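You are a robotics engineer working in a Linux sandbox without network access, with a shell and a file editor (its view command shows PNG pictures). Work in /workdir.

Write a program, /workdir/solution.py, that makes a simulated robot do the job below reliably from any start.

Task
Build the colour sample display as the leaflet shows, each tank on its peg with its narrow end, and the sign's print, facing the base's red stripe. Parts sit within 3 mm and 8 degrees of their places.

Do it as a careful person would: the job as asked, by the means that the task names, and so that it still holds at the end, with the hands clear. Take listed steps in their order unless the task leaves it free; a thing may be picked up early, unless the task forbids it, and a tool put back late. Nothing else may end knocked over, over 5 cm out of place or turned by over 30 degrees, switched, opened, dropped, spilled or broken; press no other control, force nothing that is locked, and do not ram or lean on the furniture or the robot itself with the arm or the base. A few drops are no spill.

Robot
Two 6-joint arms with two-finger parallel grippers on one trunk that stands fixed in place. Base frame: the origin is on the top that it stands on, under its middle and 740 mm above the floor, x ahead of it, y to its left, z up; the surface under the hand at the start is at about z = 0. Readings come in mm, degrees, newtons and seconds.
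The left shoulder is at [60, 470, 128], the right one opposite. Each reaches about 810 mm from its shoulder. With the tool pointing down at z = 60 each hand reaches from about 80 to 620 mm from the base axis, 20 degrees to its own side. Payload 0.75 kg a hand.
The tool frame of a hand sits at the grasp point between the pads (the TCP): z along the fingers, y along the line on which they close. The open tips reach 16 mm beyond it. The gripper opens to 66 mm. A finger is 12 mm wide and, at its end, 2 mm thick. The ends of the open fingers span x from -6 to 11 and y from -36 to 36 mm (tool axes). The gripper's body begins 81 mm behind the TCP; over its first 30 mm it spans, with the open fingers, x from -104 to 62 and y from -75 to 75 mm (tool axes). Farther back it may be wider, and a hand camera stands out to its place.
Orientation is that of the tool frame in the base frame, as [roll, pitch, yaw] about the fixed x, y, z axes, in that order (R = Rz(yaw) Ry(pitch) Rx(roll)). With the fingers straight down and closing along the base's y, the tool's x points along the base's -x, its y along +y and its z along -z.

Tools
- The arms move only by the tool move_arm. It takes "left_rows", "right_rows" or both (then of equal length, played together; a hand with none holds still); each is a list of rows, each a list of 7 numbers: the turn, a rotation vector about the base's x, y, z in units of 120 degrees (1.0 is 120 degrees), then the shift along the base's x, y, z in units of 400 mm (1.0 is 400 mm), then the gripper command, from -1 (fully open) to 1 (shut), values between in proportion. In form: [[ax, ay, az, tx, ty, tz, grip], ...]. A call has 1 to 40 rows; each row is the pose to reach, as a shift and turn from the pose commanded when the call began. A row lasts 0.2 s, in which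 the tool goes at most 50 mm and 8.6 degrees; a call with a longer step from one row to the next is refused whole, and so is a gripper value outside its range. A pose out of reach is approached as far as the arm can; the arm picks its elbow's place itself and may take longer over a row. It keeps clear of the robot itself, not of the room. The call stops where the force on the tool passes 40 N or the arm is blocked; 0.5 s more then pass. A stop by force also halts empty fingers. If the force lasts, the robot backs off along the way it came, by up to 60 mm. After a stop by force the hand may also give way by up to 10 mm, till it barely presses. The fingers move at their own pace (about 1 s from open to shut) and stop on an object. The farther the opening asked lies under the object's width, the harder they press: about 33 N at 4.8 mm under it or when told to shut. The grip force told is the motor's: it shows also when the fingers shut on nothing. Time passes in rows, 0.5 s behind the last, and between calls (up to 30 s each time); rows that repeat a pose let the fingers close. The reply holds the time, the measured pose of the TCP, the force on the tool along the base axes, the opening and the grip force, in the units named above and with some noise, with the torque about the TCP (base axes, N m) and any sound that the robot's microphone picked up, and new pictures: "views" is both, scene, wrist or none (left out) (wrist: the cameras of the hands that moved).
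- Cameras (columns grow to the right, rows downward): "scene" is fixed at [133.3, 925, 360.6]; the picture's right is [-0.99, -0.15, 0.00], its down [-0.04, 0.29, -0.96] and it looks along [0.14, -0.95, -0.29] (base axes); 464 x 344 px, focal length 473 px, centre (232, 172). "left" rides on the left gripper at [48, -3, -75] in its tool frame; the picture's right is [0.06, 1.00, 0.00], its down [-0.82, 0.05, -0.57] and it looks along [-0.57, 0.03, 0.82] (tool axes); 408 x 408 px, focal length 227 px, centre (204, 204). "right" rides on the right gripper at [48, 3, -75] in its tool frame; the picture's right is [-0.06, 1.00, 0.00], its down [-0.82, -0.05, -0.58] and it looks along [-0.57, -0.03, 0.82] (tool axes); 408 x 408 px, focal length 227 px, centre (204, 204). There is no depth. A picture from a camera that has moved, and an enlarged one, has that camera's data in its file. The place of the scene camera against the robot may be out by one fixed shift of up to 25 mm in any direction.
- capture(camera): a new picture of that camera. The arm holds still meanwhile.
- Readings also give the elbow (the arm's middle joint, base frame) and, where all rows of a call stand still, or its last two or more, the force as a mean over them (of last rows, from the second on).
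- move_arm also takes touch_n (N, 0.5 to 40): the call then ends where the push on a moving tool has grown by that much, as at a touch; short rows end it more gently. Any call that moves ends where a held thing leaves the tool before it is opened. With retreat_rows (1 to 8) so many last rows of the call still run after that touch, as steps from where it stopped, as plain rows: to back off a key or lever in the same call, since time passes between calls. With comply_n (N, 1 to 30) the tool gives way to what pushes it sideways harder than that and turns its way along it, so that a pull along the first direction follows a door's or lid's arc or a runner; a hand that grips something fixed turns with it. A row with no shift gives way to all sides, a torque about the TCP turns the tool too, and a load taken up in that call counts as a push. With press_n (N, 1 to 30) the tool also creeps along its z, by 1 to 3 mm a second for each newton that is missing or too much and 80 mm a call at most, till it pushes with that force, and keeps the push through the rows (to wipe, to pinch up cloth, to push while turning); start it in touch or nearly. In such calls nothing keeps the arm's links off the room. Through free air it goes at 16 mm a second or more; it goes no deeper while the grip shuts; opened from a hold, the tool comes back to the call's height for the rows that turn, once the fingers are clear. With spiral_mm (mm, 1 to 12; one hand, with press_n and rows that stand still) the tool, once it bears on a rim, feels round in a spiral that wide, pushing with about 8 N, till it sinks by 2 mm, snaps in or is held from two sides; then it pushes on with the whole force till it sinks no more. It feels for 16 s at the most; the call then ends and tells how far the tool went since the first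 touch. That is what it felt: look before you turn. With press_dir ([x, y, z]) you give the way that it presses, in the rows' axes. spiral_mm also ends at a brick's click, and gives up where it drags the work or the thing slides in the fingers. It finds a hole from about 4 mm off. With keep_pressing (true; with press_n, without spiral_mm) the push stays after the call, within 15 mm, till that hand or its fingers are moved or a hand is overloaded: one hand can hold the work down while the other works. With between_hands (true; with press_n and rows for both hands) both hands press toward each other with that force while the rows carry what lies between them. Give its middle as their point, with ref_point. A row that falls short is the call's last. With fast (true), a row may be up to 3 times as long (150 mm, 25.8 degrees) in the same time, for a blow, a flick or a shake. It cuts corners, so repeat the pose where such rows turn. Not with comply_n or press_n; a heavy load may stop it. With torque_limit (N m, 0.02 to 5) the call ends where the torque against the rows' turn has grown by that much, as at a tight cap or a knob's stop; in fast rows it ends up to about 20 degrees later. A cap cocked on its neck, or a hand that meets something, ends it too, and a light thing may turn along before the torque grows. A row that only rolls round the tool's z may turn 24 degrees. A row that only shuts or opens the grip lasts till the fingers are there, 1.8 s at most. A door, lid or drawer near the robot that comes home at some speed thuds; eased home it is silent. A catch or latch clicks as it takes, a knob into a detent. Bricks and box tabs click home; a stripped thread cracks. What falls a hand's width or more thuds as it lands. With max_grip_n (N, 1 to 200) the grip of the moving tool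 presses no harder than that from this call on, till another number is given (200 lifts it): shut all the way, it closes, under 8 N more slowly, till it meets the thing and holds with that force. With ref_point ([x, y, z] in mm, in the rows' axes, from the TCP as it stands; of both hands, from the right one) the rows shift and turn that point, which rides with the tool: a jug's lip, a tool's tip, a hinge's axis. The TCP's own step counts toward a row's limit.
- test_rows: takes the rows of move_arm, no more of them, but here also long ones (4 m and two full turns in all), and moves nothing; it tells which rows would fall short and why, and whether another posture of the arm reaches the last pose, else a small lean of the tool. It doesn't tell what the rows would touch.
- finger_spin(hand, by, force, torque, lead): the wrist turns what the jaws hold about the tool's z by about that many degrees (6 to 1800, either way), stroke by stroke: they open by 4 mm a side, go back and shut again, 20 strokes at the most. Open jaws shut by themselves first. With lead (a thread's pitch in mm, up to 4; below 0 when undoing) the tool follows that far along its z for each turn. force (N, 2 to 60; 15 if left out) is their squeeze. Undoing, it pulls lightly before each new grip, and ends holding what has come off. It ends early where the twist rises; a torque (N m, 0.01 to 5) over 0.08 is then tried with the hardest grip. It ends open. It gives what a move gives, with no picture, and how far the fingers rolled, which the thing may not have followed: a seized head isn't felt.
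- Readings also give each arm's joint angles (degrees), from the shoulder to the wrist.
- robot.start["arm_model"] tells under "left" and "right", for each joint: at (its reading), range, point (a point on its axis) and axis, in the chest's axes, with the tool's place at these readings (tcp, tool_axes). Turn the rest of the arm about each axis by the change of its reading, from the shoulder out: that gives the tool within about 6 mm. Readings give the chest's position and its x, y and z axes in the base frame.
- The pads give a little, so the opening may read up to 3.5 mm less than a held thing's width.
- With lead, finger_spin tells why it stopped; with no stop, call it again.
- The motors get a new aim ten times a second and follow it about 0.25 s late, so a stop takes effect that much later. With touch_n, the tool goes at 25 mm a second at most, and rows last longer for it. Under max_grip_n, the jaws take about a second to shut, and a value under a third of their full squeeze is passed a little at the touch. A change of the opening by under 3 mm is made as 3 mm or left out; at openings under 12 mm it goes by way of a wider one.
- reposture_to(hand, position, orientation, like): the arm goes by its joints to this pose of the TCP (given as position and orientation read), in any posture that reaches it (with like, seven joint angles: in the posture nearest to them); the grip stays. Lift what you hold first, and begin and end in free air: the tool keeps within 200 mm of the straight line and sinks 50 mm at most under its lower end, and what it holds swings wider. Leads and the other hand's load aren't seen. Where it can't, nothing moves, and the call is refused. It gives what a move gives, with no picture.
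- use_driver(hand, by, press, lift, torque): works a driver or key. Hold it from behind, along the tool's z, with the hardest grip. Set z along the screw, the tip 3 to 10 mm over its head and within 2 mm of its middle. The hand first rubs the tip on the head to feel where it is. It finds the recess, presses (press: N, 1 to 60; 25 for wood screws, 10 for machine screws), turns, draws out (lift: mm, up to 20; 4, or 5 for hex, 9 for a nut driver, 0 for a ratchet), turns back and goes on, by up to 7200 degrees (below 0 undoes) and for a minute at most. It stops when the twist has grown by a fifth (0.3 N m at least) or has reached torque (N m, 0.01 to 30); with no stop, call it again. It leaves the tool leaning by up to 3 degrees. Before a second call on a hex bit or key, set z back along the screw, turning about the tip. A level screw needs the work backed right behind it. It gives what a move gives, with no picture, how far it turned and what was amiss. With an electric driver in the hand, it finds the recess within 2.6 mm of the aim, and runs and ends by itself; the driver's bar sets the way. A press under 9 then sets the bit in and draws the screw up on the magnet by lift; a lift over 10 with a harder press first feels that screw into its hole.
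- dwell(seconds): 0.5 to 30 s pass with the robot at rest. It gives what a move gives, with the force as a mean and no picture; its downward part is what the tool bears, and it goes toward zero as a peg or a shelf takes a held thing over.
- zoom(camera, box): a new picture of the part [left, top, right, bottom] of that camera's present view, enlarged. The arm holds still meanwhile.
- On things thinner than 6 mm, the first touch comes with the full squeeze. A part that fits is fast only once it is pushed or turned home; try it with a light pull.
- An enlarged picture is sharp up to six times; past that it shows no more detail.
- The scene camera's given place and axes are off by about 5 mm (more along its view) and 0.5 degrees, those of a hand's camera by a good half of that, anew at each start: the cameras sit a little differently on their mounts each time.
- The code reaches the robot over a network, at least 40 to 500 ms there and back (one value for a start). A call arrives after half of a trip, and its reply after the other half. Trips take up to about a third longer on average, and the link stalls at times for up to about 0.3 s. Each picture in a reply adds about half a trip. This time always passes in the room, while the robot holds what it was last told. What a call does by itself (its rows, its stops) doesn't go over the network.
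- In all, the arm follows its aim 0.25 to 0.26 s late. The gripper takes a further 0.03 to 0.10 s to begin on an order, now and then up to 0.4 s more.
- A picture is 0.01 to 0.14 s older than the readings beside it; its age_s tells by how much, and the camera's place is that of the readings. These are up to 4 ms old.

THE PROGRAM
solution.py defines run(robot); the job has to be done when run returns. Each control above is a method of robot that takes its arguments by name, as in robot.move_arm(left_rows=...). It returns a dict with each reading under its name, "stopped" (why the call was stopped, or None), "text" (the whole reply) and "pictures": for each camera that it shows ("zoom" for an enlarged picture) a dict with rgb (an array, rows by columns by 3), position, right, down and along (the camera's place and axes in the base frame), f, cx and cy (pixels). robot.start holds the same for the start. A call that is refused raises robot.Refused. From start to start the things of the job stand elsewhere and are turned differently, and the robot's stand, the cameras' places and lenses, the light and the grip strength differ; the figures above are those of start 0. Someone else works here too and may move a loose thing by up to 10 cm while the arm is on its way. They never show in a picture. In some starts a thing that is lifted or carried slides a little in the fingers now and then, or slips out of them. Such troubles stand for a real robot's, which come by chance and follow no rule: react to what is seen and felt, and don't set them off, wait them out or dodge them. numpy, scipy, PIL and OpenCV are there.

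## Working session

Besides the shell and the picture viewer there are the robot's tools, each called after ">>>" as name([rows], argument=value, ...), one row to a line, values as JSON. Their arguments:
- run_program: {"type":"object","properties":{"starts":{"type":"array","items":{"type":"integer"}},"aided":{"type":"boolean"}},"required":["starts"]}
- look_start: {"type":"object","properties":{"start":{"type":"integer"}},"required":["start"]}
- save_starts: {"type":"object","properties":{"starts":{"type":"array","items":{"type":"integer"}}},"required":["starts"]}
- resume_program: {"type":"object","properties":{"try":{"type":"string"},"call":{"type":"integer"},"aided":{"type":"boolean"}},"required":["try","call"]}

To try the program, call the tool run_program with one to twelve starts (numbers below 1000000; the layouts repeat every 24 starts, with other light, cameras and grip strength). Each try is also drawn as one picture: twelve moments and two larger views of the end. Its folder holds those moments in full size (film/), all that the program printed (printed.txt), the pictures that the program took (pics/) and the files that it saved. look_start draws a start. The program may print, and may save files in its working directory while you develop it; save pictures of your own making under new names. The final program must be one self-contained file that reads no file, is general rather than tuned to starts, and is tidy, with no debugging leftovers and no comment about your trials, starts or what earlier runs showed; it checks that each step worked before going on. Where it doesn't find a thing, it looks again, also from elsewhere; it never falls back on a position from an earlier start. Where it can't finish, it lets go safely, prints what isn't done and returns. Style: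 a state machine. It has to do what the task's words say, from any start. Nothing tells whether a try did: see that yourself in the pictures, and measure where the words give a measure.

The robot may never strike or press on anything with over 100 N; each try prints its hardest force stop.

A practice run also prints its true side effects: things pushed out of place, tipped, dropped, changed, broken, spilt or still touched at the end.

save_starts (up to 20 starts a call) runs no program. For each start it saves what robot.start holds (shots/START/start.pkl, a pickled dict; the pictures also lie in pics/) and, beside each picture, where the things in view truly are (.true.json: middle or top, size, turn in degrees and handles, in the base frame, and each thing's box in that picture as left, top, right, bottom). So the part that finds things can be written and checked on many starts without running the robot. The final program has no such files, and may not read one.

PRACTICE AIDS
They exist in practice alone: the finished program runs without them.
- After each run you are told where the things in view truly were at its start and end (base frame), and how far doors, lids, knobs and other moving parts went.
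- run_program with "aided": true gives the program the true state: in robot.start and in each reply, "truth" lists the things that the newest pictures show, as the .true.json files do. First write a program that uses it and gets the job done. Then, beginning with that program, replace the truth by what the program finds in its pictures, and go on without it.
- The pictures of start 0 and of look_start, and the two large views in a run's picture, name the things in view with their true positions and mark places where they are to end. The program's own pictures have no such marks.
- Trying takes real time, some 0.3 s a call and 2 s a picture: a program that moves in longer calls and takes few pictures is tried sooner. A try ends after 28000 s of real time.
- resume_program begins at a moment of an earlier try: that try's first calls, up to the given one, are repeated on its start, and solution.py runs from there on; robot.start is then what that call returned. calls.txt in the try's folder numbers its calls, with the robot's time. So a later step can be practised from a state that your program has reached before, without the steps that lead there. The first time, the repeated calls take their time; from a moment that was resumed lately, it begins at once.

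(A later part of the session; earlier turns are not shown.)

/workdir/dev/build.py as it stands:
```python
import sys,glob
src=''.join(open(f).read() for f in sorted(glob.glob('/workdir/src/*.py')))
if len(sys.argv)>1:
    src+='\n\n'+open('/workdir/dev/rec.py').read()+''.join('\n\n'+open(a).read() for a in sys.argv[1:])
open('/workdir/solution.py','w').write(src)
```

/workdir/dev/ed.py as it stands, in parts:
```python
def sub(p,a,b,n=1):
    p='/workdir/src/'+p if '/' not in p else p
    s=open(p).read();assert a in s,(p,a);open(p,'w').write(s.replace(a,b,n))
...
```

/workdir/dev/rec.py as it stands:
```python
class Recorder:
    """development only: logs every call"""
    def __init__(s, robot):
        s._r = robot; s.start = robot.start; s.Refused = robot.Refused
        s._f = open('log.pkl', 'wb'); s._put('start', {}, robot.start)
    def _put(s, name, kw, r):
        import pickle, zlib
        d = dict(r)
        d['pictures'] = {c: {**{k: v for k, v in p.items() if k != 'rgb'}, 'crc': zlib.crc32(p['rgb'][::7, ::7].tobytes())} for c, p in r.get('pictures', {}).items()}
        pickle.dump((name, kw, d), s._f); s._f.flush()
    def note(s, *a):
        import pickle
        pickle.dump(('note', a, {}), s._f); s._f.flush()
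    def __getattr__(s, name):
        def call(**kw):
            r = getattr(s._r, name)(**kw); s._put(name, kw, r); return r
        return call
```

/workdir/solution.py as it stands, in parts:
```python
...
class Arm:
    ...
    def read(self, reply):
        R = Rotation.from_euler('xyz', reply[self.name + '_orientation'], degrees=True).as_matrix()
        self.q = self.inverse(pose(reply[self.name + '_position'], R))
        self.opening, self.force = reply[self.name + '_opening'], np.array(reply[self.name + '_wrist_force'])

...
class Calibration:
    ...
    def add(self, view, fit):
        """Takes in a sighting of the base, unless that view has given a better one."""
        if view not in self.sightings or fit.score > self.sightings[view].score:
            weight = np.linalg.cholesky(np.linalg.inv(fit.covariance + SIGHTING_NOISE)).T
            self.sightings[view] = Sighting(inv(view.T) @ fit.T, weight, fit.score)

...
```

```bash
cd /workdir; cat src/i_plan.py src/j_gauge.py
```

```text
# ----------------------------------------------------------------------------------------------
# Planning: which hand holds a part how, and whether it has to change hands on the way to its place
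# ----------------------------------------------------------------------------------------------
HOVER = 76.0
HANDOVER_COST, RELAY_COST = 7.0, 9.0
PANEL_BALANCE = np.array([0, 14, 33])
PANEL_PINCHES = np.vstack([grid([0], (-58, -28), [15]), grid([0], (8, 30), [40]), grid([0], (-2, 14, 32, 60), [51])])
SHELF_PINCHES = grid(range(-75, 76, 25), [0], [0])
Hold = collections.namedtuple('Hold', 'arm grasp width firm')
Plan = collections.namedtuple('Plan', 'cost hold goal taker rest', defaults=(None, None))
SIGHT_LINE = np.linspace((42, 0, -62, 0), (22, 0, -20, 0), 5)


class Holds:
    """Ways to hold a shape where it has this width: the tool's poses in its frame, the least awkward first.

    Only firm holds will do for seating. The others serve to get the part into a better position.
    """

    def __init__(self, width, firm, poses, costs):
        order = np.argsort(costs)[:np.isfinite(costs).sum()]
        self.width, self.firm, self.poses, self.costs = width, firm, np.array(poses)[order], np.array(costs)[order]

    def rated(self, extra):
        return Holds(self.width, self.firm, self.poses, self.costs + extra)

    def hold(self, arm, k=0):
        return Hold(arm, self.poses[k], self.width, self.firm)


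def present_hold(arm):
    return arm.hold._replace(grasp=arm.grasp)


def only(hold):
    return Holds(hold.width, hold.firm, [hold.grasp], [0])


def opening_for(width):
    return min(width + 15, MAX_OPENING)


def off_the_table(tools, width):
    """The tool poses, raised a little where the finger tips would be under the table's top."""
    tips = apply(tools, np.vstack(fingers_at(opening_for(width), FINGER[:4])))
    return shifted(tools, np.multiply.outer(np.clip(-0.7 - tips[..., 2].min(-1), 0, 3.5), Z))


def clear_of(part, tools, width):
    """At which of the tool poses, given in the part's frame, the open hand is off the part."""
    return gaps(placed(tools, hand_spheres(opening_for(width))), [(part.shape, np.eye(4))]) > 11


def way_in(tools):
    """From where the hand comes to take a part: above, but in the plane of its pads and with the part in view."""
    angle = np.minimum(np.arctan2(-tools[..., 2, 0], -tools[..., 2, 2]), 25 * RAD)[..., None]
    return -tools[..., :3, 0] * np.sin(angle) - tools[..., :3, 2] * np.cos(angle)


def pinches(shape, width, axes, points, leans, rolls=(0,), cost=0):
    """Holds at these points from above any of the axes, closing along their y, leaning about it and rolled off it.

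    Leaning fingers take a shelf's thin edge with a corner only.
    """
    poses, costs, tips = [], [], np.vstack(fingers_at(opening_for(width), FINGER[:4]))
    balance = PANEL_BALANCE if shape is PANEL else shape.middle
    for frame, point, yaw, lean, roll in itertools.product(axes, np.array(points, float), (0, 180), leans, rolls):
        R = upright(yaw, lean, roll)
        dip = ((tips - PAD) @ R[2]).min() + TIP - PAD[2]
        poses.append(pose(point - frame @ (R @ PAD + dip * Z), frame @ R))
        askew = abs(lean) / 18 if shape is SHELF else ((lean + 8) / 35) ** 2
        along, _, above = (point - balance) @ frame / 40
        costs.append(cost + abs(roll) / 4 + askew + along ** 2 + max(above, 0))
    free = gaps(placed(np.array(poses), HAND_SPHERES), [(shape, np.eye(4))]) > 5
    return Holds(width, cost == 0, poses, np.where(free, costs, np.inf))


class Fitting:
    """How a shape is put in: its holds (the first for that), how deep it goes, and the points that have to meet."""

    def __init__(self, holds, depth, keys, weights=(1, 1, 0.3), aside=0.0):
        self.holds, self.depth, self.keys = holds, depth, np.array(keys, float)
        self.weights, self.aside = weights, aside

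    def approach(self, height):
        """The shift from the place at this height on the way in, in the base's axes."""
        return np.array([0, -self.aside * np.clip((height - self.depth - 4) / 10, 0, 1), height])


FITTINGS = {
    PANEL: Fitting([pinches(PANEL, 6, [rz(90)], PANEL_PINCHES, range(-75, 76, 15)),
                    pinches(PANEL, 6, [rz(90)], [(0, 61, 87)], range(-60, 61, 15), cost=1),
                    pinches(PANEL, 30, ry([-90, 90]) @ rz([-90, 90]), [(0, -64, 15)], range(-30, 31, 15), cost=1),
                    pinches(PANEL, 24, ry([-90, 90]), [(0, 61, 84)], range(-30, 31, 15), cost=2)],
                   13, [(0, -41, -13), (0, 39, -13)]),
    SHELF: Fitting([pinches(SHELF, 56, [np.eye(3)], SHELF_PINCHES - 4.5 * Z, range(-45, 46, 15)),
                    pinches(SHELF, 56, [np.eye(3)], SHELF_PINCHES - 8 * Z, range(-30, 31, 15), (-6, 6)).rated(4),
                    pinches(SHELF, 56, [rx(180)], SHELF_PINCHES - Z, range(-45, 46, 15), cost=1)],
                   8, [(-114, 0, -6), (114, 0, -6)], aside=7),
    SIGN: Fitting([pinches(SIGN, 3, [np.eye(3)], grid((-100, -70, -35, 0, 35, 70, 100), [0], [44]),
                           range(-60, 61, 15))], 28, [(-114, 0, 0), (114, 0, 0)], (1, 0.6, 0.4)),
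    TANK: Fitting([pinches(TANK, 29.5, [rz(90)], [(0, 8, 7)], range(-50, 51, 10)),
                   pinches(TANK, 29.5, [rz(90)], [(0, 8, 7)], range(-45, 46, 15), (-22, -12, 12, 22), cost=1),
                   pinches(TANK, 52, ry([0, 90, -90, 180]), [(0, 0, 7)], range(-49, 50, 7), (-10, 0, 10), cost=4)],
                  8.4, [(0, -8, 0), (0, 8, 0)])}


def pairings(part, gives, takes):
    """The cost of each of the first holds against each hold by which the other hand may take the part over."""
    if not len(gives.poses) or not len(takes.poses):
        return np.zeros((0, len(takes.poses)))
    ways = np.concatenate([takes.poses @ pose(-back * Z) for back in (0, HOVER / 2)])
    spheres = placed(ways, hand_spheres(opening_for(takes.width)))
    room = np.array([gaps(spheres, hand_bodies(grasp, opening_for(gives.width))).reshape(2, -1).min(0)
                     for grasp in gives.poses[:40]])
    clear = [clear_of(part, holds.poses @ pose(-HOVER * Z), holds.width) for holds in (gives, takes)]
    costs = gives.costs[:40, None] + takes.costs + 30 / np.maximum(room, 9) - 1
    return np.where((room > 9) & np.outer(clear[0][:40], clear[1]), costs, np.inf)


class Planner:
    """A plan's goal is where the part goes with its hold: its place, a meeting with the taker, or a relay spot.

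    At a relay spot the part is let go, and is expected to come to its rest.
    """

    def __init__(self, cell, scout):
        self.cell, self.scout = cell, scout
        self.failed = []

    def usable(self, arm, part, T, holds, taking=False, spare=1.0):
        """The holds with which the arm can leave the part at T, or take it, with the cost of doing so added."""
        if not len(holds.poses):
            return holds
        tools, obstacles = off_the_table(T @ holds.poses, holds.width), self.cell.obstacles(part)
        ups = way_in(tools) if taking else np.tile(Z, (len(tools), 1))
        outward = 5 * unit((T[:3, 3] - arm.shoulder) * (1, 1, 0))
        room = np.min([arm.room(shifted(tools, outward + shift)) for shift in (0, HOVER * ups, HOVER * Z)], 0)
        costs = np.full(len(tools), np.inf)
        clear = clear_of(part, inv(T) @ shifted(tools, HOVER * ups), holds.width)
        near = np.flatnonzero((room > 0.8 * spare - 0.5) & (tools[:, 2, 2] < -0.4) & clear)
        if len(near):
            stages = np.concatenate([shifted(tools[near], height * ups[near]) for height in (5, 22, 46, HOVER)])
            qs, opening = arm.joints_for(stages), opening_for(holds.width)
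            spheres = arm.spheres(qs, opening)
            gap = np.min([gaps(spheres, obstacles), 3 * heights(spheres), heights(spheres[:, :len(HAND_SPHERES)]) - 11,
                          arm.own_gaps(qs, opening)], 0).reshape(4, -1).min(0)
            sight = gaps(placed(tools[near], SIGHT_LINE), obstacles)
            awkward = 12 / np.maximum(room[near], 0.3) + 14 / np.maximum(gap, 0.5) + np.maximum(14 - sight, 0) / 3
            costs[near] = np.where(gap > 2 * spare - 1.5, awkward, np.inf)
        for other, hold in self.failed:
            if other is part and hold.arm is arm:
                costs += 3 * (abs(difference(holds.poses, hold.grasp)).max(1) < 12)
        return holds.rated(costs)

    def suits(self, part, T, hold):
        """Whether the part, if held, can be left at T by this hold, or else be taken there."""
        return len(self.usable(hold.arm, part, T, only(hold), part.holder is None, 0).poses) > 0

    def plan(self, part):
        """The cheapest plan that gets the part to its place, or None."""
        cell, families = self.cell, FITTINGS[part.shape].holds
        places = [cell.base.T @ part.place @ turn for turn in (np.eye(4), HALF_TURN)[:1 + (part.shape is SHELF)]]
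        if part.holder is None:
            sources = [(arm, self.usable(arm, part, part.T, holds, True)) for arm in cell.arms for holds in families]
        else:
            sources = [(part.holder, only(present_hold(part.holder)))]
        sources = sorted(((arm, holds) for arm, holds in sources if len(holds.poses)), key=lambda one: one[1].costs[0])
        plans = []
        for (arm, holds), place in itertools.product(sources, places):
            both = self.usable(arm, part, place, holds.rated(0 if holds.firm else np.inf))
            if len(both.poses):
                plans.append(Plan(both.costs[0], both.hold(arm), place))
        ends = [(arm, self.usable(arm, part, place, families[0])) for arm in cell.arms for place in places]
        for ways, extra, fit in ((self.handovers, HANDOVER_COST, part.shape is not TANK),
                                 (self.relays, RELAY_COST, part.shape in (TANK, SHELF)),
                                 (self.detours, 3 * HANDOVER_COST, part.shape is not TANK)):
            for source, end in itertools.product(sources, ends):
                least = source[1].costs[0] + end[1].costs.min(initial=np.inf) + extra
                if fit and least < min((plan.cost for plan in plans), default=np.inf) - 1:
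                    plans += [plan._replace(cost=plan.cost + extra) for plan in ways(part, *source, *end)]
        if not plans and part.shape in (TANK, SHELF):
            plans = self.rightings(part, sources)
        return min(plans, key=lambda plan: plan.cost, default=None)

    def handovers(self, part, giver, gives, taker, takes):
        if giver is taker:
            return []
        costs = pairings(part, gives, takes)
        for i, j in zip(*np.unravel_index(np.argsort(costs, axis=None)[:12], costs.shape)):
            give, take = gives.hold(giver, i), takes.hold(taker, j)
            meeting = self.meeting(part, give, take) if np.isfinite(costs[i, j]) else None
            if meeting is not None:
                return [Plan(costs[i, j], give, meeting, take)]
        return []

    def detours(self, part, giver, gives, taker, takes):
        """A hand-over to the other arm, from which the giver can take the part back by a better hold."""
        between = FITTINGS[part.shape].holds[0]
        if giver is not taker:
            return []
        onward = pairings(part, takes, between).min(0, initial=np.inf) - between.costs
        return self.handovers(part, giver, gives, giver.other, between.rated(onward))

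    def meeting(self, part, give, take):
        """A pose of the part in free air at which both arms have it by their holds, or None."""
        cell, size = self.cell, 8000
        R = Rotation.from_quat(cell.rng.standard_normal((size, 4))).as_matrix()
        poses = pose(cell.rng.uniform((180, -220, 130), (480, 220, 360), (size, 3)) - R @ part.shape.middle, R)
        stages = ((give, 0), (take, 0), (give, HOVER), (take, HOVER))
        for hold, back in stages:
            poses = poses[hold.arm.room(poses @ hold.grasp @ pose(-back * Z)) > 10]
        poses = poses[np.argsort(sum((poses @ hold.grasp)[:, 2, 2] for hold in (give, take)) + poses[:, 2, 3] / 500)]
        obstacles = cell.obstacles(part)
        for T in poses[:40]:
            qs = [hold.arm.joints_for(T @ hold.grasp @ pose(-back * Z)) for hold, back in stages]
            spheres = [hold.arm.spheres(q[None], opening_for(hold.width), apply(inv(hold.grasp), part.shape.skin))
                       for (hold, _), q in zip(stages, qs)]
            if (all(gaps(some, obstacles)[0] > MARGIN and heights(some)[0] > FLOOR_MARGIN for some in spheres[:2])
                    and all(gaps(hold.arm.spheres(q[None], MAX_OPENING), obstacles)[0] > MARGIN
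                            for (hold, _), q in zip(stages[2:], qs[2:]))
                    and all(gaps(spheres[k], stages[1 - k][0].arm.bodies(qs[1 - k])[3:])[0] > MARGIN for k in (0, 1))):
                return T
        return None

    def spots(self, part, arms):
        """Poses at which the part can lie on the bare table, the handiest for these arms first."""
        cell, size, kind = self.cell, 1500, KINDS[part.shape]
        places = cell.rng.uniform((60, -500, 0), (640, 400, 0), (size, 3)) - part.shape.corners[:, 2].min() * Z
        reach = np.max([np.linalg.norm(places - arm.shoulder, axis=1) for arm in arms], 0)
        poses = pose(places, rz(cell.rng.uniform(-180, 180, size)))
        poses = poses[np.argsort(np.maximum(reach, 520) + cell.rng.uniform(0, 40, size))]
        poses = poses[self.scout.bare(apply(poses, np.vstack([kind.inside, kind.around]))).all(1)][:200]
        return poses[gaps(placed(poses, np.pad(part.shape.skin, ((0, 0), (0, 1)))), cell.obstacles(part)) > 18]

    def relays(self, part, first, puts, second, takes):
        plans = []
        for T in self.spots(part, (first, second))[:50]:
            put = self.usable(first, part, T, puts)
            take = self.usable(second, part, T, takes, True) if len(put.poses) else put
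            if len(take.poses):
                plans.append(Plan(put.costs[0] + take.costs[0] - 4, put.hold(first), T, rest=T))
                if len(plans) == 12:
                    break
        return plans

    def rightings(self, part, sources):
        """Plans that set the part down in the open as nearly upright as one hold allows. A tank rolls on by itself."""
        plans, spots = [], {arm: self.spots(part, [arm])[:20] for arm, _ in sources}
        for roll in range(0, 100 if part.shape is TANK else 1, 10):
            extra = roll / 10 + 8 * (roll > 45)
            if extra + 8 > min((plan.cost for plan in plans), default=np.inf):
                break
            for (arm, holds), tipped in itertools.product(sources, lying(part.shape, ry(roll), ry(-roll))):
                for rest in spots[arm]:
                    T = pose(rest[:3, 3] * (1, 1, 0), level(rest)) @ tipped
                    put = self.usable(arm, part, T, holds)
                    plans += [Plan(cost + extra, put.hold(arm), T, rest=rest) for cost in put.costs[:1]]
        return plans


# ----------------------------------------------------------------------------------------------
# Gauging a part against the display. Turns and shifts are given as (degrees, mm).
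# ----------------------------------------------------------------------------------------------
PLAY = {BASE: (0, 0), PANEL: ((0.15, 1, 0.5), (0.5, 0.5, 0.2)), SHELF: ((0.5, 0.1, 0.25), (0.6, 0.6, 0.2))}
DRIFT, CAMERA_PLAY = ((0.02, 0.02, 0.2), (0.7, 0.7, 0.05)), (0.2, 1.0)


class Gauging:
    """The part's fit and its place as one camera sees them, and how far the part's key points are from theirs.

    Tabs and pegs centre a part that is down on them, and the frame sways with the hand. Only the sign can be down
    and yet adrift along its slots.
    """

    def __init__(self, part, fit, place):
        keys = FITTINGS[part.shape].keys
        offsets = apply(inv(place) @ fit.T, keys) - keys
        self.fit, self.T, self.place = fit, fit.T, place
        self.lowest, self.height = np.sort(offsets[:, 2])
        self.aside, self.turn = np.linalg.norm(offsets[:, :2], axis=1).max(), norm(difference(fit.T, place)[:3])
        self.adrift = abs(offsets[0, 0]) * (part.shape is SIGN)

    def home(self, allowance=0.0):
        return self.height < 2.8 + allowance and self.adrift < 1.2 + allowance and self.aside < 7 and self.turn < 7


class Gauge:
    def __init__(self, cell):
        self.cell = cell

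    def frame(self, part):
        """The base, panels and shelves that stand round the part: the things, and their bodies."""
        cell = self.cell
        things = [thing for thing in cell.panels + cell.shelves if thing.seated and thing is not part]
        slots = [x for x in SLOTS if all(thing.place[0, 3] != x for thing in things)]
        return [cell.base] + things, [(base_shape(slots), cell.base.T)] + [thing.body for thing in things]

    def post_observer(self, arm, part, place, worker):
        """Takes a free arm to where its camera best shows the part at its place. False if there is no such spot."""
        def worth(camera):
            way = unit(camera.eye - keys.mean(0))
            errors = [pose_error(camera, shape, T, others + [(part.shape, above)] + frame, keys, across)
                      for shape, T in [(part.shape, above)] + bearers]
            beside_own = norm(np.cross(way, unit(own_eye - keys.mean(0)))) if part.shape is TANK else 1
            return np.clip(2 * way[2], 0.05, 1) ** 3 * beside_own / (0.3 + norm(errors)) ** 2

        cell, fitting = self.cell, FITTINGS[part.shape]
        things, frame = self.frame(part)
        above, others = shifted(place, (fitting.depth + 10) * Z), cell.bodies(part, *things)
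        own_eye = arm.other.camera_at(worker[-1])[:3, 3]
        keys, across = apply(above, fitting.keys), np.diag(fitting.weights) @ place[:3, :3].T
        bearers = [frame[k] for k in set(nearest_bodies(apply(place, fitting.keys), frame))]
        arm.set_opening(MAX_OPENING)
        qs = cell.viewpoints(arm, keys.mean(0)[None], (230, 430), 120)
        for q in worker if len(qs) else []:
            qs = qs[gaps(arm.spheres(qs, MAX_OPENING), arm.other.bodies(q), 60.0) > 2 * MARGIN]
        return cell.go_to_best(arm, qs[:60], worth)

    def look(self, part, arms):
        """These arms' views of the part and of what stands round it."""
        cell, (shape, T) = self.cell, part.body
        nearby = np.vstack([apply(P, body.skin) for body, P in self.frame(part)[1]])
        nearby = nearby[np.linalg.norm(nearby - apply(T, shape.middle), axis=1) < (110 if shape is TANK else 220)]
        return [cell.look(arm, np.vstack([round_about(part, 8), nearby])) for arm in arms]

    def gauge(self, part, place, views, spread):
        """Fits the part and the display together, and follows the display if it has shifted a little.

        What may be off: the part by its spread, the display, each piece of it, and each camera. A part that is held
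        goes with the first view's camera.
        """
        def pieces(part_pose):
            return [(view, *body, [(shape, part_pose), *frame[:k], *frame[k + 1:], *others], drift + plays[k] - camera)
                    for view, camera in zip(views, cameras) for k, body in enumerate(frame)]

        cell, (shape, T) = self.cell, part.body
        (things, frame), base, centre = self.frame(part), cell.base.T, T[:3, 3]
        others, origin = cell.bodies(part, *things), pose(centre)
        spreads = ([spread, play(origin, *DRIFT, base)] + [play(origin, *PLAY[thing.shape], thing.T) for thing in things]
                   + [play(origin, *CAMERA_PLAY, view.T) for view in views])
        (own, drift), plays, cameras = np.split(np.eye(len(spreads)), [2, 2 + len(things)])
        carrier = drift if part.holder is None else cameras[0]

        x, whole = np.zeros((len(spreads), 6)), Group([(body, inv(base) @ P) for body, P in frame])
        for view, camera in zip(views, cameras):
            fit = locate([view], whole, base, play(base, 0.3, 1.8, origin), [(shape, T)] + others, 0.7)
            if fit.quality < 0.4 and fit.score < -30:
                raise DisplayMoved('the display is not where it was')
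            x -= np.outer(camera, difference(fit.T @ inv(base) @ origin, origin))
        x = relate(pieces(T), spreads, x, centre, (3, 2))[0]

        carried = motion(carrier @ x, centre) @ T
        fit = locate_widely([view.moved(motion(camera @ x, centre)) for view, camera in zip(views, cameras)],
                            shape, carried, spread, frame + others)
        x[0] = difference(fit.T, carried)
        spreads[0] = spread * max(0.5, np.sqrt(x[0] @ information_of(spread) @ x[0]) / 2)
        sightings = [(view, shape, T, frame + others, own + carrier - camera) for view, camera in zip(views, cameras)]
        x, covariance, agreements = relate(sightings + pieces(fit.T), spreads, x, centre, (3, 2, 2))

        keys = apply(place, FITTINGS[shape].keys)
        ends = np.array([apply(motion((drift + plays[k] - cameras[0]) @ x, centre), key)
                         for key, k in zip(keys, nearest_bodies(keys, frame))])
        yaw = np.cross(unit(keys[1] - keys[0]), unit(ends[1] - ends[0]))[2] / RAD
        cell.move_display(motion(drift @ x, centre) @ base)
        fit = Fit(motion((own + carrier - cameras[0]) @ x, centre) @ T, covariance[:6, :6],
                  np.concatenate(agreements[:len(views)]))
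        return Gauging(part, fit, motion(np.r_[yaw * Z, (ends - keys).mean(0)], keys.mean(0)) @ place)

    def confirm(self, part, arms):
        """Whether these arms' cameras show a part that no hand holds at home. Its pose is brought up to date."""
        def gauged(turn, shift):
            part.T = place = self.cell.base.T @ part.place
            return self.gauge(part, place, views, play(place, turn, shift, place))

        part.T, part.seated = self.cell.base.T @ part.place, False
        views = self.look(part, arms)
        seen = gauged((1, 1, 2), (1.5, 1, 0.5))
        if seen.fit.quality < 0.6 or not seen.home(0.8):
            free = gauged(4, 3)
            seen = free if free.fit.quality > seen.fit.quality + 0.1 or not seen.home(0.8) else seen
        part.seated = seen.fit.quality > 0.45 and seen.home(0.8)
        part.T = self.cell.base.T @ part.place if part.seated else seen.T
        return part.seated


def nearest_bodies(points, bodies):
    return np.argmin([shape.distances(apply(inv(T), points)) for shape, T in bodies], 0)


def locate_widely(views, shape, T, spread, others=()):
    """The shape's fit within the spread, or beyond it if the fit there is clearly better."""
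    fit = locate(views, shape, T, spread, others, 0.72)
    if fit.quality < 0.7 or fit.weakest < 0.3:
        wider = locate(views, shape, T, 3 * spread, others, 0.9)
        if wider.quality + 0.1 * wider.weakest > fit.quality + 0.1 * fit.weakest + 0.08:
            return wider
    return fit
```

```bash
cd /workdir; cat src/k_hands.py src/l_builder.py
```

```text
# ----------------------------------------------------------------------------------------------
# Handling: picking a part up, passing it on, and seating it. A step that doesn't work raises a Setback.
# ----------------------------------------------------------------------------------------------
PAD_KEYS = PAD + np.outer((-12, 12), X)
SKEW_IN_FINGERS = {PANEL: (0.6, 0.5), SIGN: (0.5, 0.5), SHELF: (2.5, 0.5), TANK: (2, 3)}
SEATING_TRIES = 7


def squared(hold, grasp):
    """The grasp as flat pads allow it: the hold's own, slid and turned in their plane only."""
    slide = pose(-PAD) @ inv(hold.grasp) @ grasp @ pose(PAD)
    turn = ry(np.degrees(np.arctan2(slide[0, 2], slide[2, 2])))
    return hold.grasp @ pose(PAD + slide[:3, 3] * (1, 0, 1), turn) @ pose(-PAD)


def expect_slide(part, turn=0.0, shift=0.0):
    """Sets the held part square between the pads, and returns how it may have slid there, with some more play."""
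    arm, (roll, yaw) = part.holder, SKEW_IN_FINGERS[part.shape]
    arm.grasp = squared(arm.hold, arm.grasp)
    return play(part.body[1], np.array([roll, 5, yaw]) + turn, np.array([3.5, 0.6, 3.5]) + shift, arm.tool @ pose(PAD))


def find_in_hand(part, view, spread):
    """Whether the view shows the held part within the spread. If so, the grasp on it is brought up to date."""
    fit = locate_widely([view], *part.body, spread)
    if fit.quality > 0.48:
        part.holder.grasp = inv(fit.T) @ part.holder.tool
    return fit.quality > 0.48


class Hands:
    def __init__(self, cell, scout, planner):
        self.cell, self.scout, self.planner, self.gauge = cell, scout, planner, Gauge(cell)

    def reach(self, arm, tool):
        """Travels to a pose from which close work begins, and to which the hand goes back after it."""
        if not self.cell.travel(arm, arm.joints_for(tool)):
            raise Setback('no free way')
        arm.way_out = tool

    def withdraw(self, arm):
        way_out, arm.way_out = arm.way_out, None
        if way_out is not None:
            arm.go(way_out, 0.5)

    def close_on(self, part, T, hold, tool, up):
        """Brings the open fingers in along -up to the tool pose and shuts them on the part at T."""
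        arm = hold.arm
        arm.go(shifted(tool, 9 * up), 0.5)
        if arm.settle(tool, PAD_KEYS, up, 1.4) > 4.5:
            raise Setback('the fingers did not get round the part')
        arm.set_opening(0)
        if not arm.grips(hold.width):
            raise Setback('the fingers did not shut on the part')
        arm.part, arm.hold, arm.grasp, part.holder = part, hold, squared(hold, inv(T) @ arm.tool), arm

    def let_go(self, arm):
        arm.relax()
        part, arm.part = arm.part, None
        if part.holder is arm:
            part.T, part.holder = part.body[1], None
        arm.set_opening(opening_for(arm.hold.width))

    def check_grip(self, arm):
        if not arm.grips(arm.hold.width):
            raise Setback('the part has left the fingers')

    def check_room(self, part, T, hold):
        if not self.planner.suits(part, T, hold):
            raise Setback('the part has shifted too far for this hold')

    def pick(self, part, hold):
        arm, fallen = hold.arm, self.scout.wary and part.shape is SHELF
        arm.set_opening(opening_for(hold.width))
        for _ in range(3):
            planned, tool = part.T, off_the_table(part.T @ hold.grasp, hold.width)
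            self.reach(arm, shifted(tool, HOVER * way_in(tool)))
            view = self.cell.look(arm, round_about(part, 12))
            if not self.scout.recognise(part, view, [planned], lambda T: 0.6 * part.kind.spread(T), fallen):
                raise Setback('the part is not where it was')
            if norm(difference(part.T @ hold.grasp, planned @ hold.grasp)) < 10:
                break
            self.check_room(part, part.T, hold)
        tool = off_the_table(part.T @ hold.grasp, hold.width)
        arm.way_out = shifted(tool, HOVER * way_in(tool))
        self.close_on(part, part.T, hold, tool, way_in(tool))
        part.source, arm.way_out = part.T, shifted(tool, HOVER * Z)
        arm.go(shifted(tool, 20 * Z), 0.3)
        self.withdraw(arm)
        self.check_grip(arm)

    def hand_over(self, part, meeting, take):
        """The taker first looks from aside, since on its way in it sees a flat part only edge-on."""
        giver, taker = part.holder, take.arm
        self.reach(giver, meeting @ giver.grasp)
        giver.way_out = None
        view = self.scout.look_closely(taker, part)
        known = view is not None and find_in_hand(part, view, expect_slide(part, 0.5, 1.5))
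        taker.set_opening(opening_for(take.width))
        self.check_grip(giver)
        self.reach(taker, part.body[1] @ take.grasp @ pose(-HOVER * Z))
        spread = play(part.body[1], 0.8, 2) if known else expect_slide(part, 0.5, 1.5)
        if not find_in_hand(part, self.cell.look(taker, round_about(part, 12)), spread):
            raise Setback('the part does not show in the other hand')
        tool = part.body[1] @ take.grasp
        spheres = placed(tool[None], hand_spheres(opening_for(take.width)))
        if gaps(spheres, giver.bodies())[0] < 4 or taker.room(tool) < 1:
            raise Setback('the part has slid too far for this hold')
        taker.way_out = tool @ pose(-HOVER * Z)
        self.close_on(part, tool @ inv(take.grasp), take, tool, -tool[:3, 2])
        taker.way_out, giver.way_out = None, giver.tool @ pose(-HOVER * Z)
        self.let_go(giver)
        self.withdraw(giver)
        self.check_grip(taker)

    def set_down(self, part, spot):
        arm = part.holder
        self.reach(arm, shifted(spot @ arm.grasp, HOVER * Z))
        self.check_grip(arm)
        find_in_hand(part, self.cell.look(arm, round_about(part, 10)), expect_slide(part))
        arm.grasp = squared(arm.hold, arm.grasp)
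        self.check_room(part, spot, present_hold(arm))
        tool = off_the_table(spot @ arm.grasp, arm.hold.width)
        arm.go(shifted(tool, 10 * Z), 0.4)
        arm.press(shifted(tool, -2 * Z), PAD_KEYS)
        self.let_go(arm)
        part.T = spot
        self.withdraw(arm)

    def seat(self, part, place):
        """Puts the part in, gauging it against the display on the way, and lets go once it is home."""
        def tool_at(height, aside=0):
            return shifted(seen.place @ arm.grasp, cell.base.T[:3, :3] @ (fitting.approach(height) + aside))

        def gauged():
            self.check_grip(arm)
            views, spread = self.gauge.look(part, arms), expect_slide(part)
            gauging = self.gauge.gauge(part, cell.base.T @ spot, views, spread)
            if gauging.fit.quality < 0.45 or gauging.fit.found < 15:
                raise BadHold('the part does not show in the hand')
            arm.grasp = inv(gauging.T) @ arm.tool
            return gauging

        def post_observer():
            stages = [arm.joints_for(shifted(place @ arm.grasp, height * Z)) for height in (HOVER, 0)]
            if len(arms) == 1 and self.gauge.post_observer(arm.other, part, place, stages):
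                arms.append(arm.other)

        cell, arm, fitting = self.cell, part.holder, FITTINGS[part.shape]
        arms, spot, depth = [arm], inv(cell.base.T) @ place, fitting.depth
        self.reach(arm, shifted(place @ arm.grasp, cell.base.T[:3, :3] @ fitting.approach(HOVER)))
        if part.shape is not TANK:
            post_observer()
        seen = gauged()
        for attempt in range(SEATING_TRIES):
            self.check_room(part, place, present_hold(arm))
            arm.way_out = tool_at(HOVER)
            arm.go(tool_at(depth + 14), 0.5)
            if attempt == 1:
                post_observer()
            seen, aside = gauged(), (attempt > 1) * cell.rng.normal(0, 0.9, 3) * (part.shape is not SIGN, 1, 0)
            keys = apply(inv(arm.grasp), fitting.keys)
            arm.settle(tool_at(depth + 2.5, aside), keys, Z, 0.9)
            arm.press(tool_at(0 if depth < 15 else depth - 8, aside), keys)
            seen = gauged()
            for _ in range(4):
                if seen.home() or seen.height > depth - 3.5 or seen.aside > 8:
                    break
                keys = apply(inv(arm.grasp), fitting.keys)
                if part.shape is SIGN and seen.height < 8:
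                    arm.settle(tool_at(0.8), keys, Z, 0.6)
                else:
                    arm.press(tool_at(6 * (part.shape is SIGN)), keys)
                seen = gauged()
            if seen.home():
                break
            arm.go(shifted(arm.tool, (depth + 2 - min(seen.lowest, depth - 3)) * Z), 0.3)
        else:
            raise BadHold('the part does not go in')
        self.let_go(arm)
        self.withdraw(arm)
        if not self.gauge.confirm(part, arms):
            raise Setback('the part is not home')


# ----------------------------------------------------------------------------------------------
# The job, as a state machine: each state is a method that returns the next one
# ----------------------------------------------------------------------------------------------
SURVEY_VIEWS, SIGHTINGS, MAX_SETBACKS = 6, 8, 12


class Builder:
    def __init__(self, robot):
        self.cell = Cell(robot)
        self.scout = Scout(self.cell)
        self.planner = Planner(self.cell, self.scout)
        self.hands = Hands(self.cell, self.scout, self.planner)
        self.part = self.plan = None
        self.setbacks, self.abandoned = collections.Counter(), {}

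    def run(self):
        state = self.survey
        while state is not None:
            try:
                state = state()
            except Setback as setback:
                state = self.recover(setback)

    # Getting ready
    def survey(self):
        for arm in self.cell.arms:
            self.scout.survey(arm, SURVEY_VIEWS)
        return self.calibrate

    def calibrate(self):
        cell, scout = self.cell, self.scout
        calibration = scout.first_sighting()
        if calibration is None or not all(scout.calibrate(arm, calibration, SIGHTINGS) for arm in cell.arms[::-1]):
            raise Setback('the base was not seen well enough')
        cell.base.T = calibration.base()
        for view in scout.views:
            view.follow_calibration()
        return self.take_stock

    def take_stock(self):
        cell, scout = self.cell, self.scout
        scout.measure_walls()
        cell.leaflet.T = scout.identify(cell.leaflet, scout.views)
        self.find_rack()
        for part in cell.shelves + sorted(cell.tanks, key=lambda tank: tank.colour in SHADES):
            part.T = scout.identify(part, scout.views)
        return self.choose_part

    def find_rack(self):
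        if not self.scout.find_rack():
            raise Setback('the rack was not found')
        return self.find_part

    # One part after the other, in the leaflet's order
    def choose_part(self):
        cell = self.cell
        frame_stands = not any(part in self.abandoned for part in cell.panels + cell.shelves)
        self.plan = None
        self.part = next((part for part in cell.parts if not part.seated and part not in self.abandoned), None)
        return self.find_part if self.part is not None and frame_stands else self.finish

    def find_part(self):
        part, cell = self.part, self.cell
        if part in cell.racked and self.setbacks[part] < 4:
            if part.T is None or not self.scout.inspect(part)[0]:
                raise RackMoved('it is not in the rack')
        elif not self.scout.find(part):
            self.setbacks[part] += MAX_SETBACKS // 3
            raise Setback('it was not found')
        found, place = part.T, cell.base.T @ part.place
        if norm(found[:3, 3] - place[:3, 3]) < 5:
            if self.hands.gauge.confirm(part, [self.scout.looked_last]):
                return self.choose_part
            part.T = found
        return self.make_plan

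    def find_display(self):
        cell, stood = self.cell, self.cell.base.T
        found = self.scout.find(cell.base)
        cell.move_display(pose(cell.base.T[:3, 3] * (1, 1, 0) + BASE_TOP * Z, rz(yaw_of(cell.base.T))) if found else stood)
        return self.find_part if self.part.holder is None else self.make_plan

    def make_plan(self):
        self.plan = self.planner.plan(self.part)
        if self.plan is None:
            self.setbacks[self.part] += 1
            raise Setback('there is no way to take it to its place')
        if self.part.holder is None:
            return self.pick
        return self.hand_over if self.plan.taker else self.seat if self.plan.rest is None else self.relay

    def pick(self):
        self.hands.pick(self.part, self.plan.hold)
        return self.make_plan

    def hand_over(self):
        self.hands.hand_over(self.part, self.plan.goal, self.plan.taker)
        return self.make_plan

    def relay(self):
        self.hands.set_down(self.part, self.plan.goal)
        self.part.T = self.plan.rest
        self.setbacks[self.part] += 1
        if self.setbacks[self.part] > MAX_SETBACKS:
            raise Setback('it does not come to lie so that it can be fitted')
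        return self.find_part

    def seat(self):
        self.hands.seat(self.part, self.plan.goal)
        return self.choose_part

    # When a step fails
    def recover(self, setback):
        """Frees the hands from their close work, and picks the state in which to go on."""
        part = self.part
        self.setbacks[part] += MAX_SETBACKS // 3 if isinstance(setback, Bump) else 1
        self.scout.wary = True
        if self.plan is not None:
            self.planner.failed.append((part, self.plan.hold))
            self.plan = None
        for arm in self.cell.arms:
            try:
                if arm.part is not None and not arm.grips(arm.hold.width):
                    self.hands.let_go(arm)
                    if part.holder is None:
                        part.near, part.T = part.T, self.cell.landing(part)
                elif arm.part is None and arm.grip == 1:
                    arm.set_opening(opening_for(arm.opening + 5))
                self.hands.withdraw(arm)
            except Setback:
                self.setbacks[part] += 1
        if self.setbacks[part] > MAX_SETBACKS:
            self.abandoned[part] = str(setback)
            return self.finish if part is None else self.put_aside
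        if part is None:
            return self.survey if self.cell.base.T is None else self.take_stock
        if isinstance(setback, DisplayMoved):
            return self.find_display
        if isinstance(setback, RackMoved):
            return self.find_rack
        if isinstance(setback, BadHold) and part.holder is not None and part.shape in (TANK, SHELF):
            return self.put_aside
        return self.find_part if part.holder is None else self.make_plan

    def put_aside(self):
        """Puts a part that can't be placed as it is held back where it came from, or on the table."""
        part, arm = self.part, self.part.holder
        if arm is not None and self.setbacks[part] < MAX_SETBACKS + 4:
            spots = [part.source, *self.planner.spots(part, [arm])[:60]]
            spot = next((spot for spot in spots if self.planner.suits(part, spot, present_hold(arm))), None)
            if spot is not None:
                self.hands.set_down(part, spot)
        return self.choose_part if part.holder is None else self.finish if part in self.abandoned else self.make_plan

    def finish(self):
        for arm in self.cell.arms:
            try:
                self.cell.travel(arm, PARKED)
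            except Setback as setback:
                print(f'The {arm.name} arm was not parked: {setback}.')
        for part in self.cell.parts:
            if not part.seated:
                print(f'Not done: {part.name}, {self.abandoned.get(part, "as an earlier step is not done")}.')


def run(robot):
    Builder(robot).run()
```

```bash
cd /workdir; cp -r src tmp/src_ctx11; awk 'length>120{print FILENAME":"FNR": "length": "$0}' src/*.py; python3 dev/build.py; python3 - <<'E'
import ast,re,collections
s=open('/workdir/solution.py').read()
t=ast.parse(s)
names=collections.Counter(re.findall(r'[A-Za-z_]\w*',re.sub(r'""".*?"""|#.*','',s,flags=0)))
defs=set()
for n in ast.walk(t):
    if isinstance(n,(ast.FunctionDef,ast.ClassDef)): defs.add(n.name)
    if isinstance(n,ast.Name) and isinstance(n.ctx,ast.Store): defs.add(n.id)
    if isinstance(n,ast.Attribute) and isinstance(n.ctx,ast.Store): defs.add(n.attr)
loads=collections.Counter()
for n in ast.walk(t):
    if isinstance(n,ast.Name) and isinstance(n.ctx,ast.Load): loads[n.id]+=1
    if isinstance(n,ast.Attribute) and isinstance(n.ctx,ast.Load): loads[n.attr]+=1
print('unused',[d for d in defs if not loads[d]])
for f in ast.walk(t):
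    if isinstance(f,ast.FunctionDef):
        used={n.id for n in ast.walk(f) if isinstance(n,ast.Name) and isinstance(n.ctx,ast.Load)}
        un=[a.arg for a in f.args.args if a.arg not in used and a.arg!='self']
        st={n.id for n in ast.walk(f) if isinstance(n,ast.Name) and isinstance(n.ctx,ast.Store)}-used-{'_'}
        if un or st: print(f.name,un,st)
E
cat dev/ed.py; cat dev/x6.py | head -80; python3 -m pyflakes --version; python3 -m pycodestyle --version
```

```text
src/b_shapes.py:75: 121:     """A smooth egg with a flat bottom. Its edges are its silhouette, and the filler cap or the bottom and its socket."""
src/e_find.py:31: 125:         view.hues = (np.clip(tone[..., :2], (-0.9, -0.75), 0.9) @ hues.T - (hues ** 2).sum(1) / 2).argmax(2).astype(np.uint8)
src/f_cell.py:145: 121:                     k = next(k for k in range(len(way) - 1, 0, -1) if k == 1 or self.passable(arm, way[0], way[k], ends))
src/h_scout.py:287: 122:     """By about how many mm along the axes a picture from this camera would misplace the points, as parts of the shape."""
src/j_gauge.py:81: 121:         spreads = ([spread, play(origin, *DRIFT, base)] + [play(origin, *PLAY[thing.shape], thing.T) for thing in things]
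src/l_builder.py:82: 123:         cell.move_display(pose(cell.base.T[:3, 3] * (1, 1, 0) + BASE_TOP * Z, rz(yaw_of(cell.base.T))) if found else stood)
unused ['_']
upsets ['T'] set()
def sub(p,a,b,n=1):
    p='/workdir/src/'+p if '/' not in p else p
    s=open(p).read();assert a in s,(p,a);open(p,'w').write(s.replace(a,b,n))
def between(p,a,b,new):
    p='/workdir/src/'+p if '/' not in p else p
    s=open(p).read();i=s.index(a);j=len(s) if b is None else s.index(b,i);open(p,'w').write(s[:i]+new+s[j:])
# development harness: traces what the program does
import time,pickle,traceback,os
np.set_printoptions(precision=1,suppress=True,linewidth=220)
TR=open('trace.txt','w');CTX={'t':0,'n':0}
def say(*a): print(f"[{CTX['n']} {CTX['t']:.0f}s]",*a,file=TR,flush=True)
class Rec2(Recorder):
    def _put(s,name,kw,r):
        if name!='start': CTX['n']+=1
        CTX['t']=r.get('time',CTX['t']);CTX['last']=r;CTX.setdefault('tr',{}).update({'display base':t for t in r.get('truth') or [] if 'display base' in t['name']});super()._put(name,kw,r)
def wrap(owner,name,after=None,before=None):
    f=owner[name] if isinstance(owner,dict) else getattr(owner,name)
    def g(*a,**k):
        if before: before(*a,**k)
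        t=time.process_time();r=f(*a,**k)
        if after: after(r,time.process_time()-t,*a,**k)
        return r
    g.__name__=name
    if isinstance(owner,dict): owner[name]=g
    else: setattr(owner,name,g)
def P(T): return 'None' if T is None else f'{T[:3,3]} y{yaw_of(T):.1f} t{tilt_of(T):.1f}'
def snapshot(b):
    c=b.cell
    return dict(arms=[{k:getattr(a,k) for k in('errors','slop','wood','grasp','q','aim','grip','opening','way_out')}|{'part':a.part and c.things.index(a.part)}|(dict(held=a.hold.grasp,width=a.hold.width,firm=a.hold.firm) if a.hold else {}) for a in c.arms],
                things=[(t.T,t.seated) for t in c.things],walls=c.walls.T,part=b.part and c.things.index(b.part),plain=b.scout.plain,more=[(t.source,t.near) for t in c.things])
def instrument(robot,b):
    c=b.cell
    for st in 'survey calibrate take_stock choose_part find_part find_display find_rack make_plan pick hand_over relay seat put_aside review finish'.split():
        if hasattr(Builder,st): wrap(Builder,st,before=lambda s,st=st:(robot.note('state',st,CTX['n'],snapshot(s)),say('==',st,s.part.name if s.part else '') if st not in('choose_part','make_plan') else 0))
    wrap(Builder,'recover',before=lambda s,e:say('!!! SETBACK',e,'openings',[a.opening for a in c.arms]))
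    def looked(v,t,cell,arm,points=None): v.n=CTX['n'];robot.note('view',arm.name,v.q,arm.opening,arm.other.q,arm.other.opening,v.n,snapshot(b))
    wrap(Cell,'look',looked)
    wrap(Scout,'identify',lambda r,t,s,th,V,*a:say(' identify',th.name,P(r),f'{t:.1f}s'))
    wrap(Scout,'recognise',lambda r,t,s,th,v,G,*a:say(' recognise',th.name,r,P(th.T),'d',difference(th.T,G[0]),'q',CTX['q'][CTX['q0']:],f'{t:.1f}s'),lambda *a:CTX.update(q0=len(CTX['q'])))
    CTX['q']=[]
    def located(f,t,V,shape,T,*a,**k):
        CTX['q'].append(round(float(f.quality),2))
        if c.base.T is not None: robot.note('fit',[getattr(v,'n',0) for v in V],[v.T for v in V],next((n for n in('PANEL','SHELF','SIGN','TANK','BASE','LEAFLET') if globals()[n] is shape),'GROUP'),T,f.T,f.quality,CTX['n'])
        CTX.setdefault('fits',[]).append((f,T))
    wrap(globals(),'locate',located)
    def measured(G,t,g,part,place,views,sp):
        F=CTX['fits'][CTX['f0']:];rel=difference(inv(G.place)@G.T,np.eye(4));f=G.fit
        robot.note('measure',c.things.index(part),f.T,G.place,CTX['n'])
        say('  gauge',' '.join(f'a{x.quality:.2f}/{x.found:.0f}/{norm(apply(x.T@inv(T),f.T[:3,3])-f.T[:3,3]):.1f}' for x,T in F[:len(views)]),f'q {f.quality:.2f}/{f.found:.0f} slid',difference(f.T,CTX['T0']),'rel',rel,'true',TRUE(part,G.T),f'{t:.1f}s')
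    def TRUE(part,T):
        key={PANEL:'side panel',SHELF:'pegged',SIGN:'header'}.get(part.shape,part.colour+' sample');tr=CTX.get('tr',{})
        ts=[t for t in CTX['last'].get('truth') or [] if key in t['name']]
        if not ts or 'display base' not in tr: return ''
        t=min(ts,key=lambda t:norm(np.array(t['centre'])-apply(T,part.shape.middle)));bs=tr['display base'];B=pose(np.array(bs['centre'])+10*Z,rz(bs['yaw']))
        return apply(inv(B),t['centre'])-apply(part.place,np.array([0,0,13.4]) if part.shape is TANK else part.shape.middle),t['tilt']
    wrap(Gauge,'gauge',measured,lambda g,part,*a:CTX.update(f0=len(CTX.get('fits',[])),T0=part.body[1]))
    wrap(Gauge,'confirm',lambda r,t,*a:say('  confirm',r))
    wrap(Planner,'plan',lambda p,t,s,part:say(' plan',None if p is None else (f'{p.cost:.1f}',p.hold.arm.name,'H' if p.taker else 'D' if p.rest is None else f'R{tilt_of(p.goal):.0f}',p.hold.width,apply(p.hold.grasp,PAD),f'lean {180-tilt_of(p.hold.grasp):.0f}',f'goal {p.goal[:3,3]}'),f'{t:.1f}s'))
    def mark(*a,**k): CTX['n0']=CTX['n']
    wrap(Arm,'settle',lambda r,t,a,T,k,up,tol:say('  settle',CTX['n']-CTX['n0'],f'steps, off {r:.1f} F {a.force@up:.1f}'),mark)
    wrap(Arm,'press',lambda r,t,a,T,k:say('  press',CTX['n']-CTX['n0'],'steps',a.misses(T,k,Z)[0].mean(0),f'{a.misses(T,k,Z)[1]:.1f}','F',a.force),mark)
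    wrap(Hands,'close_on',lambda r,t,h,p,T,hold,*a:say('  closed',hold.arm.opening))
    wrap(Gauge,'post_observer',lambda r,t,*a:say('  observer',r,f'{t:.1f}s'))
    wrap(Scout,'calibrate',lambda r,t,s,arm,cal,n:say(' calibrated',arm.name,r,cal.agreement(arm),sum(v.arm is arm for v in cal.sightings),P(cal.base())))
    wrap(Scout,'measure_walls',lambda r,t,s:say(' walls',c.walls.T[:2,3]))
    wrap(Cell,'travel',lambda r,t,*a:r or say('  travel failed',f'{t:.1f}s'))
def run(robot):
    robot=Rec2(robot);b=Builder(robot);instrument(robot,b)
    if 'cell' in globals().get('HOOKS',{}): HOOKS['cell'](robot,b)
    try: b.run()
    except Exception: traceback.print_exc(file=TR);raise
    finally: robot.note('state','end',CTX['n'],snapshot(b));say('END',sum(p.seated for p in b.cell.parts),f'cpu {time.process_time():.0f}')
def _fih(r,t,part,view,spread):
    F=CTX['fits'][CTX['f1']:];say('  in hand',r,[(round(float(f.quality),2),difference(f.T,T)) for f,T in F])
wrap(globals(),'find_in_hand',_fih,lambda *a:CTX.update(f1=len(CTX.get('fits',[]))))
python3.13: No module named pyflakes
python3.13: No module named pycodestyle
```

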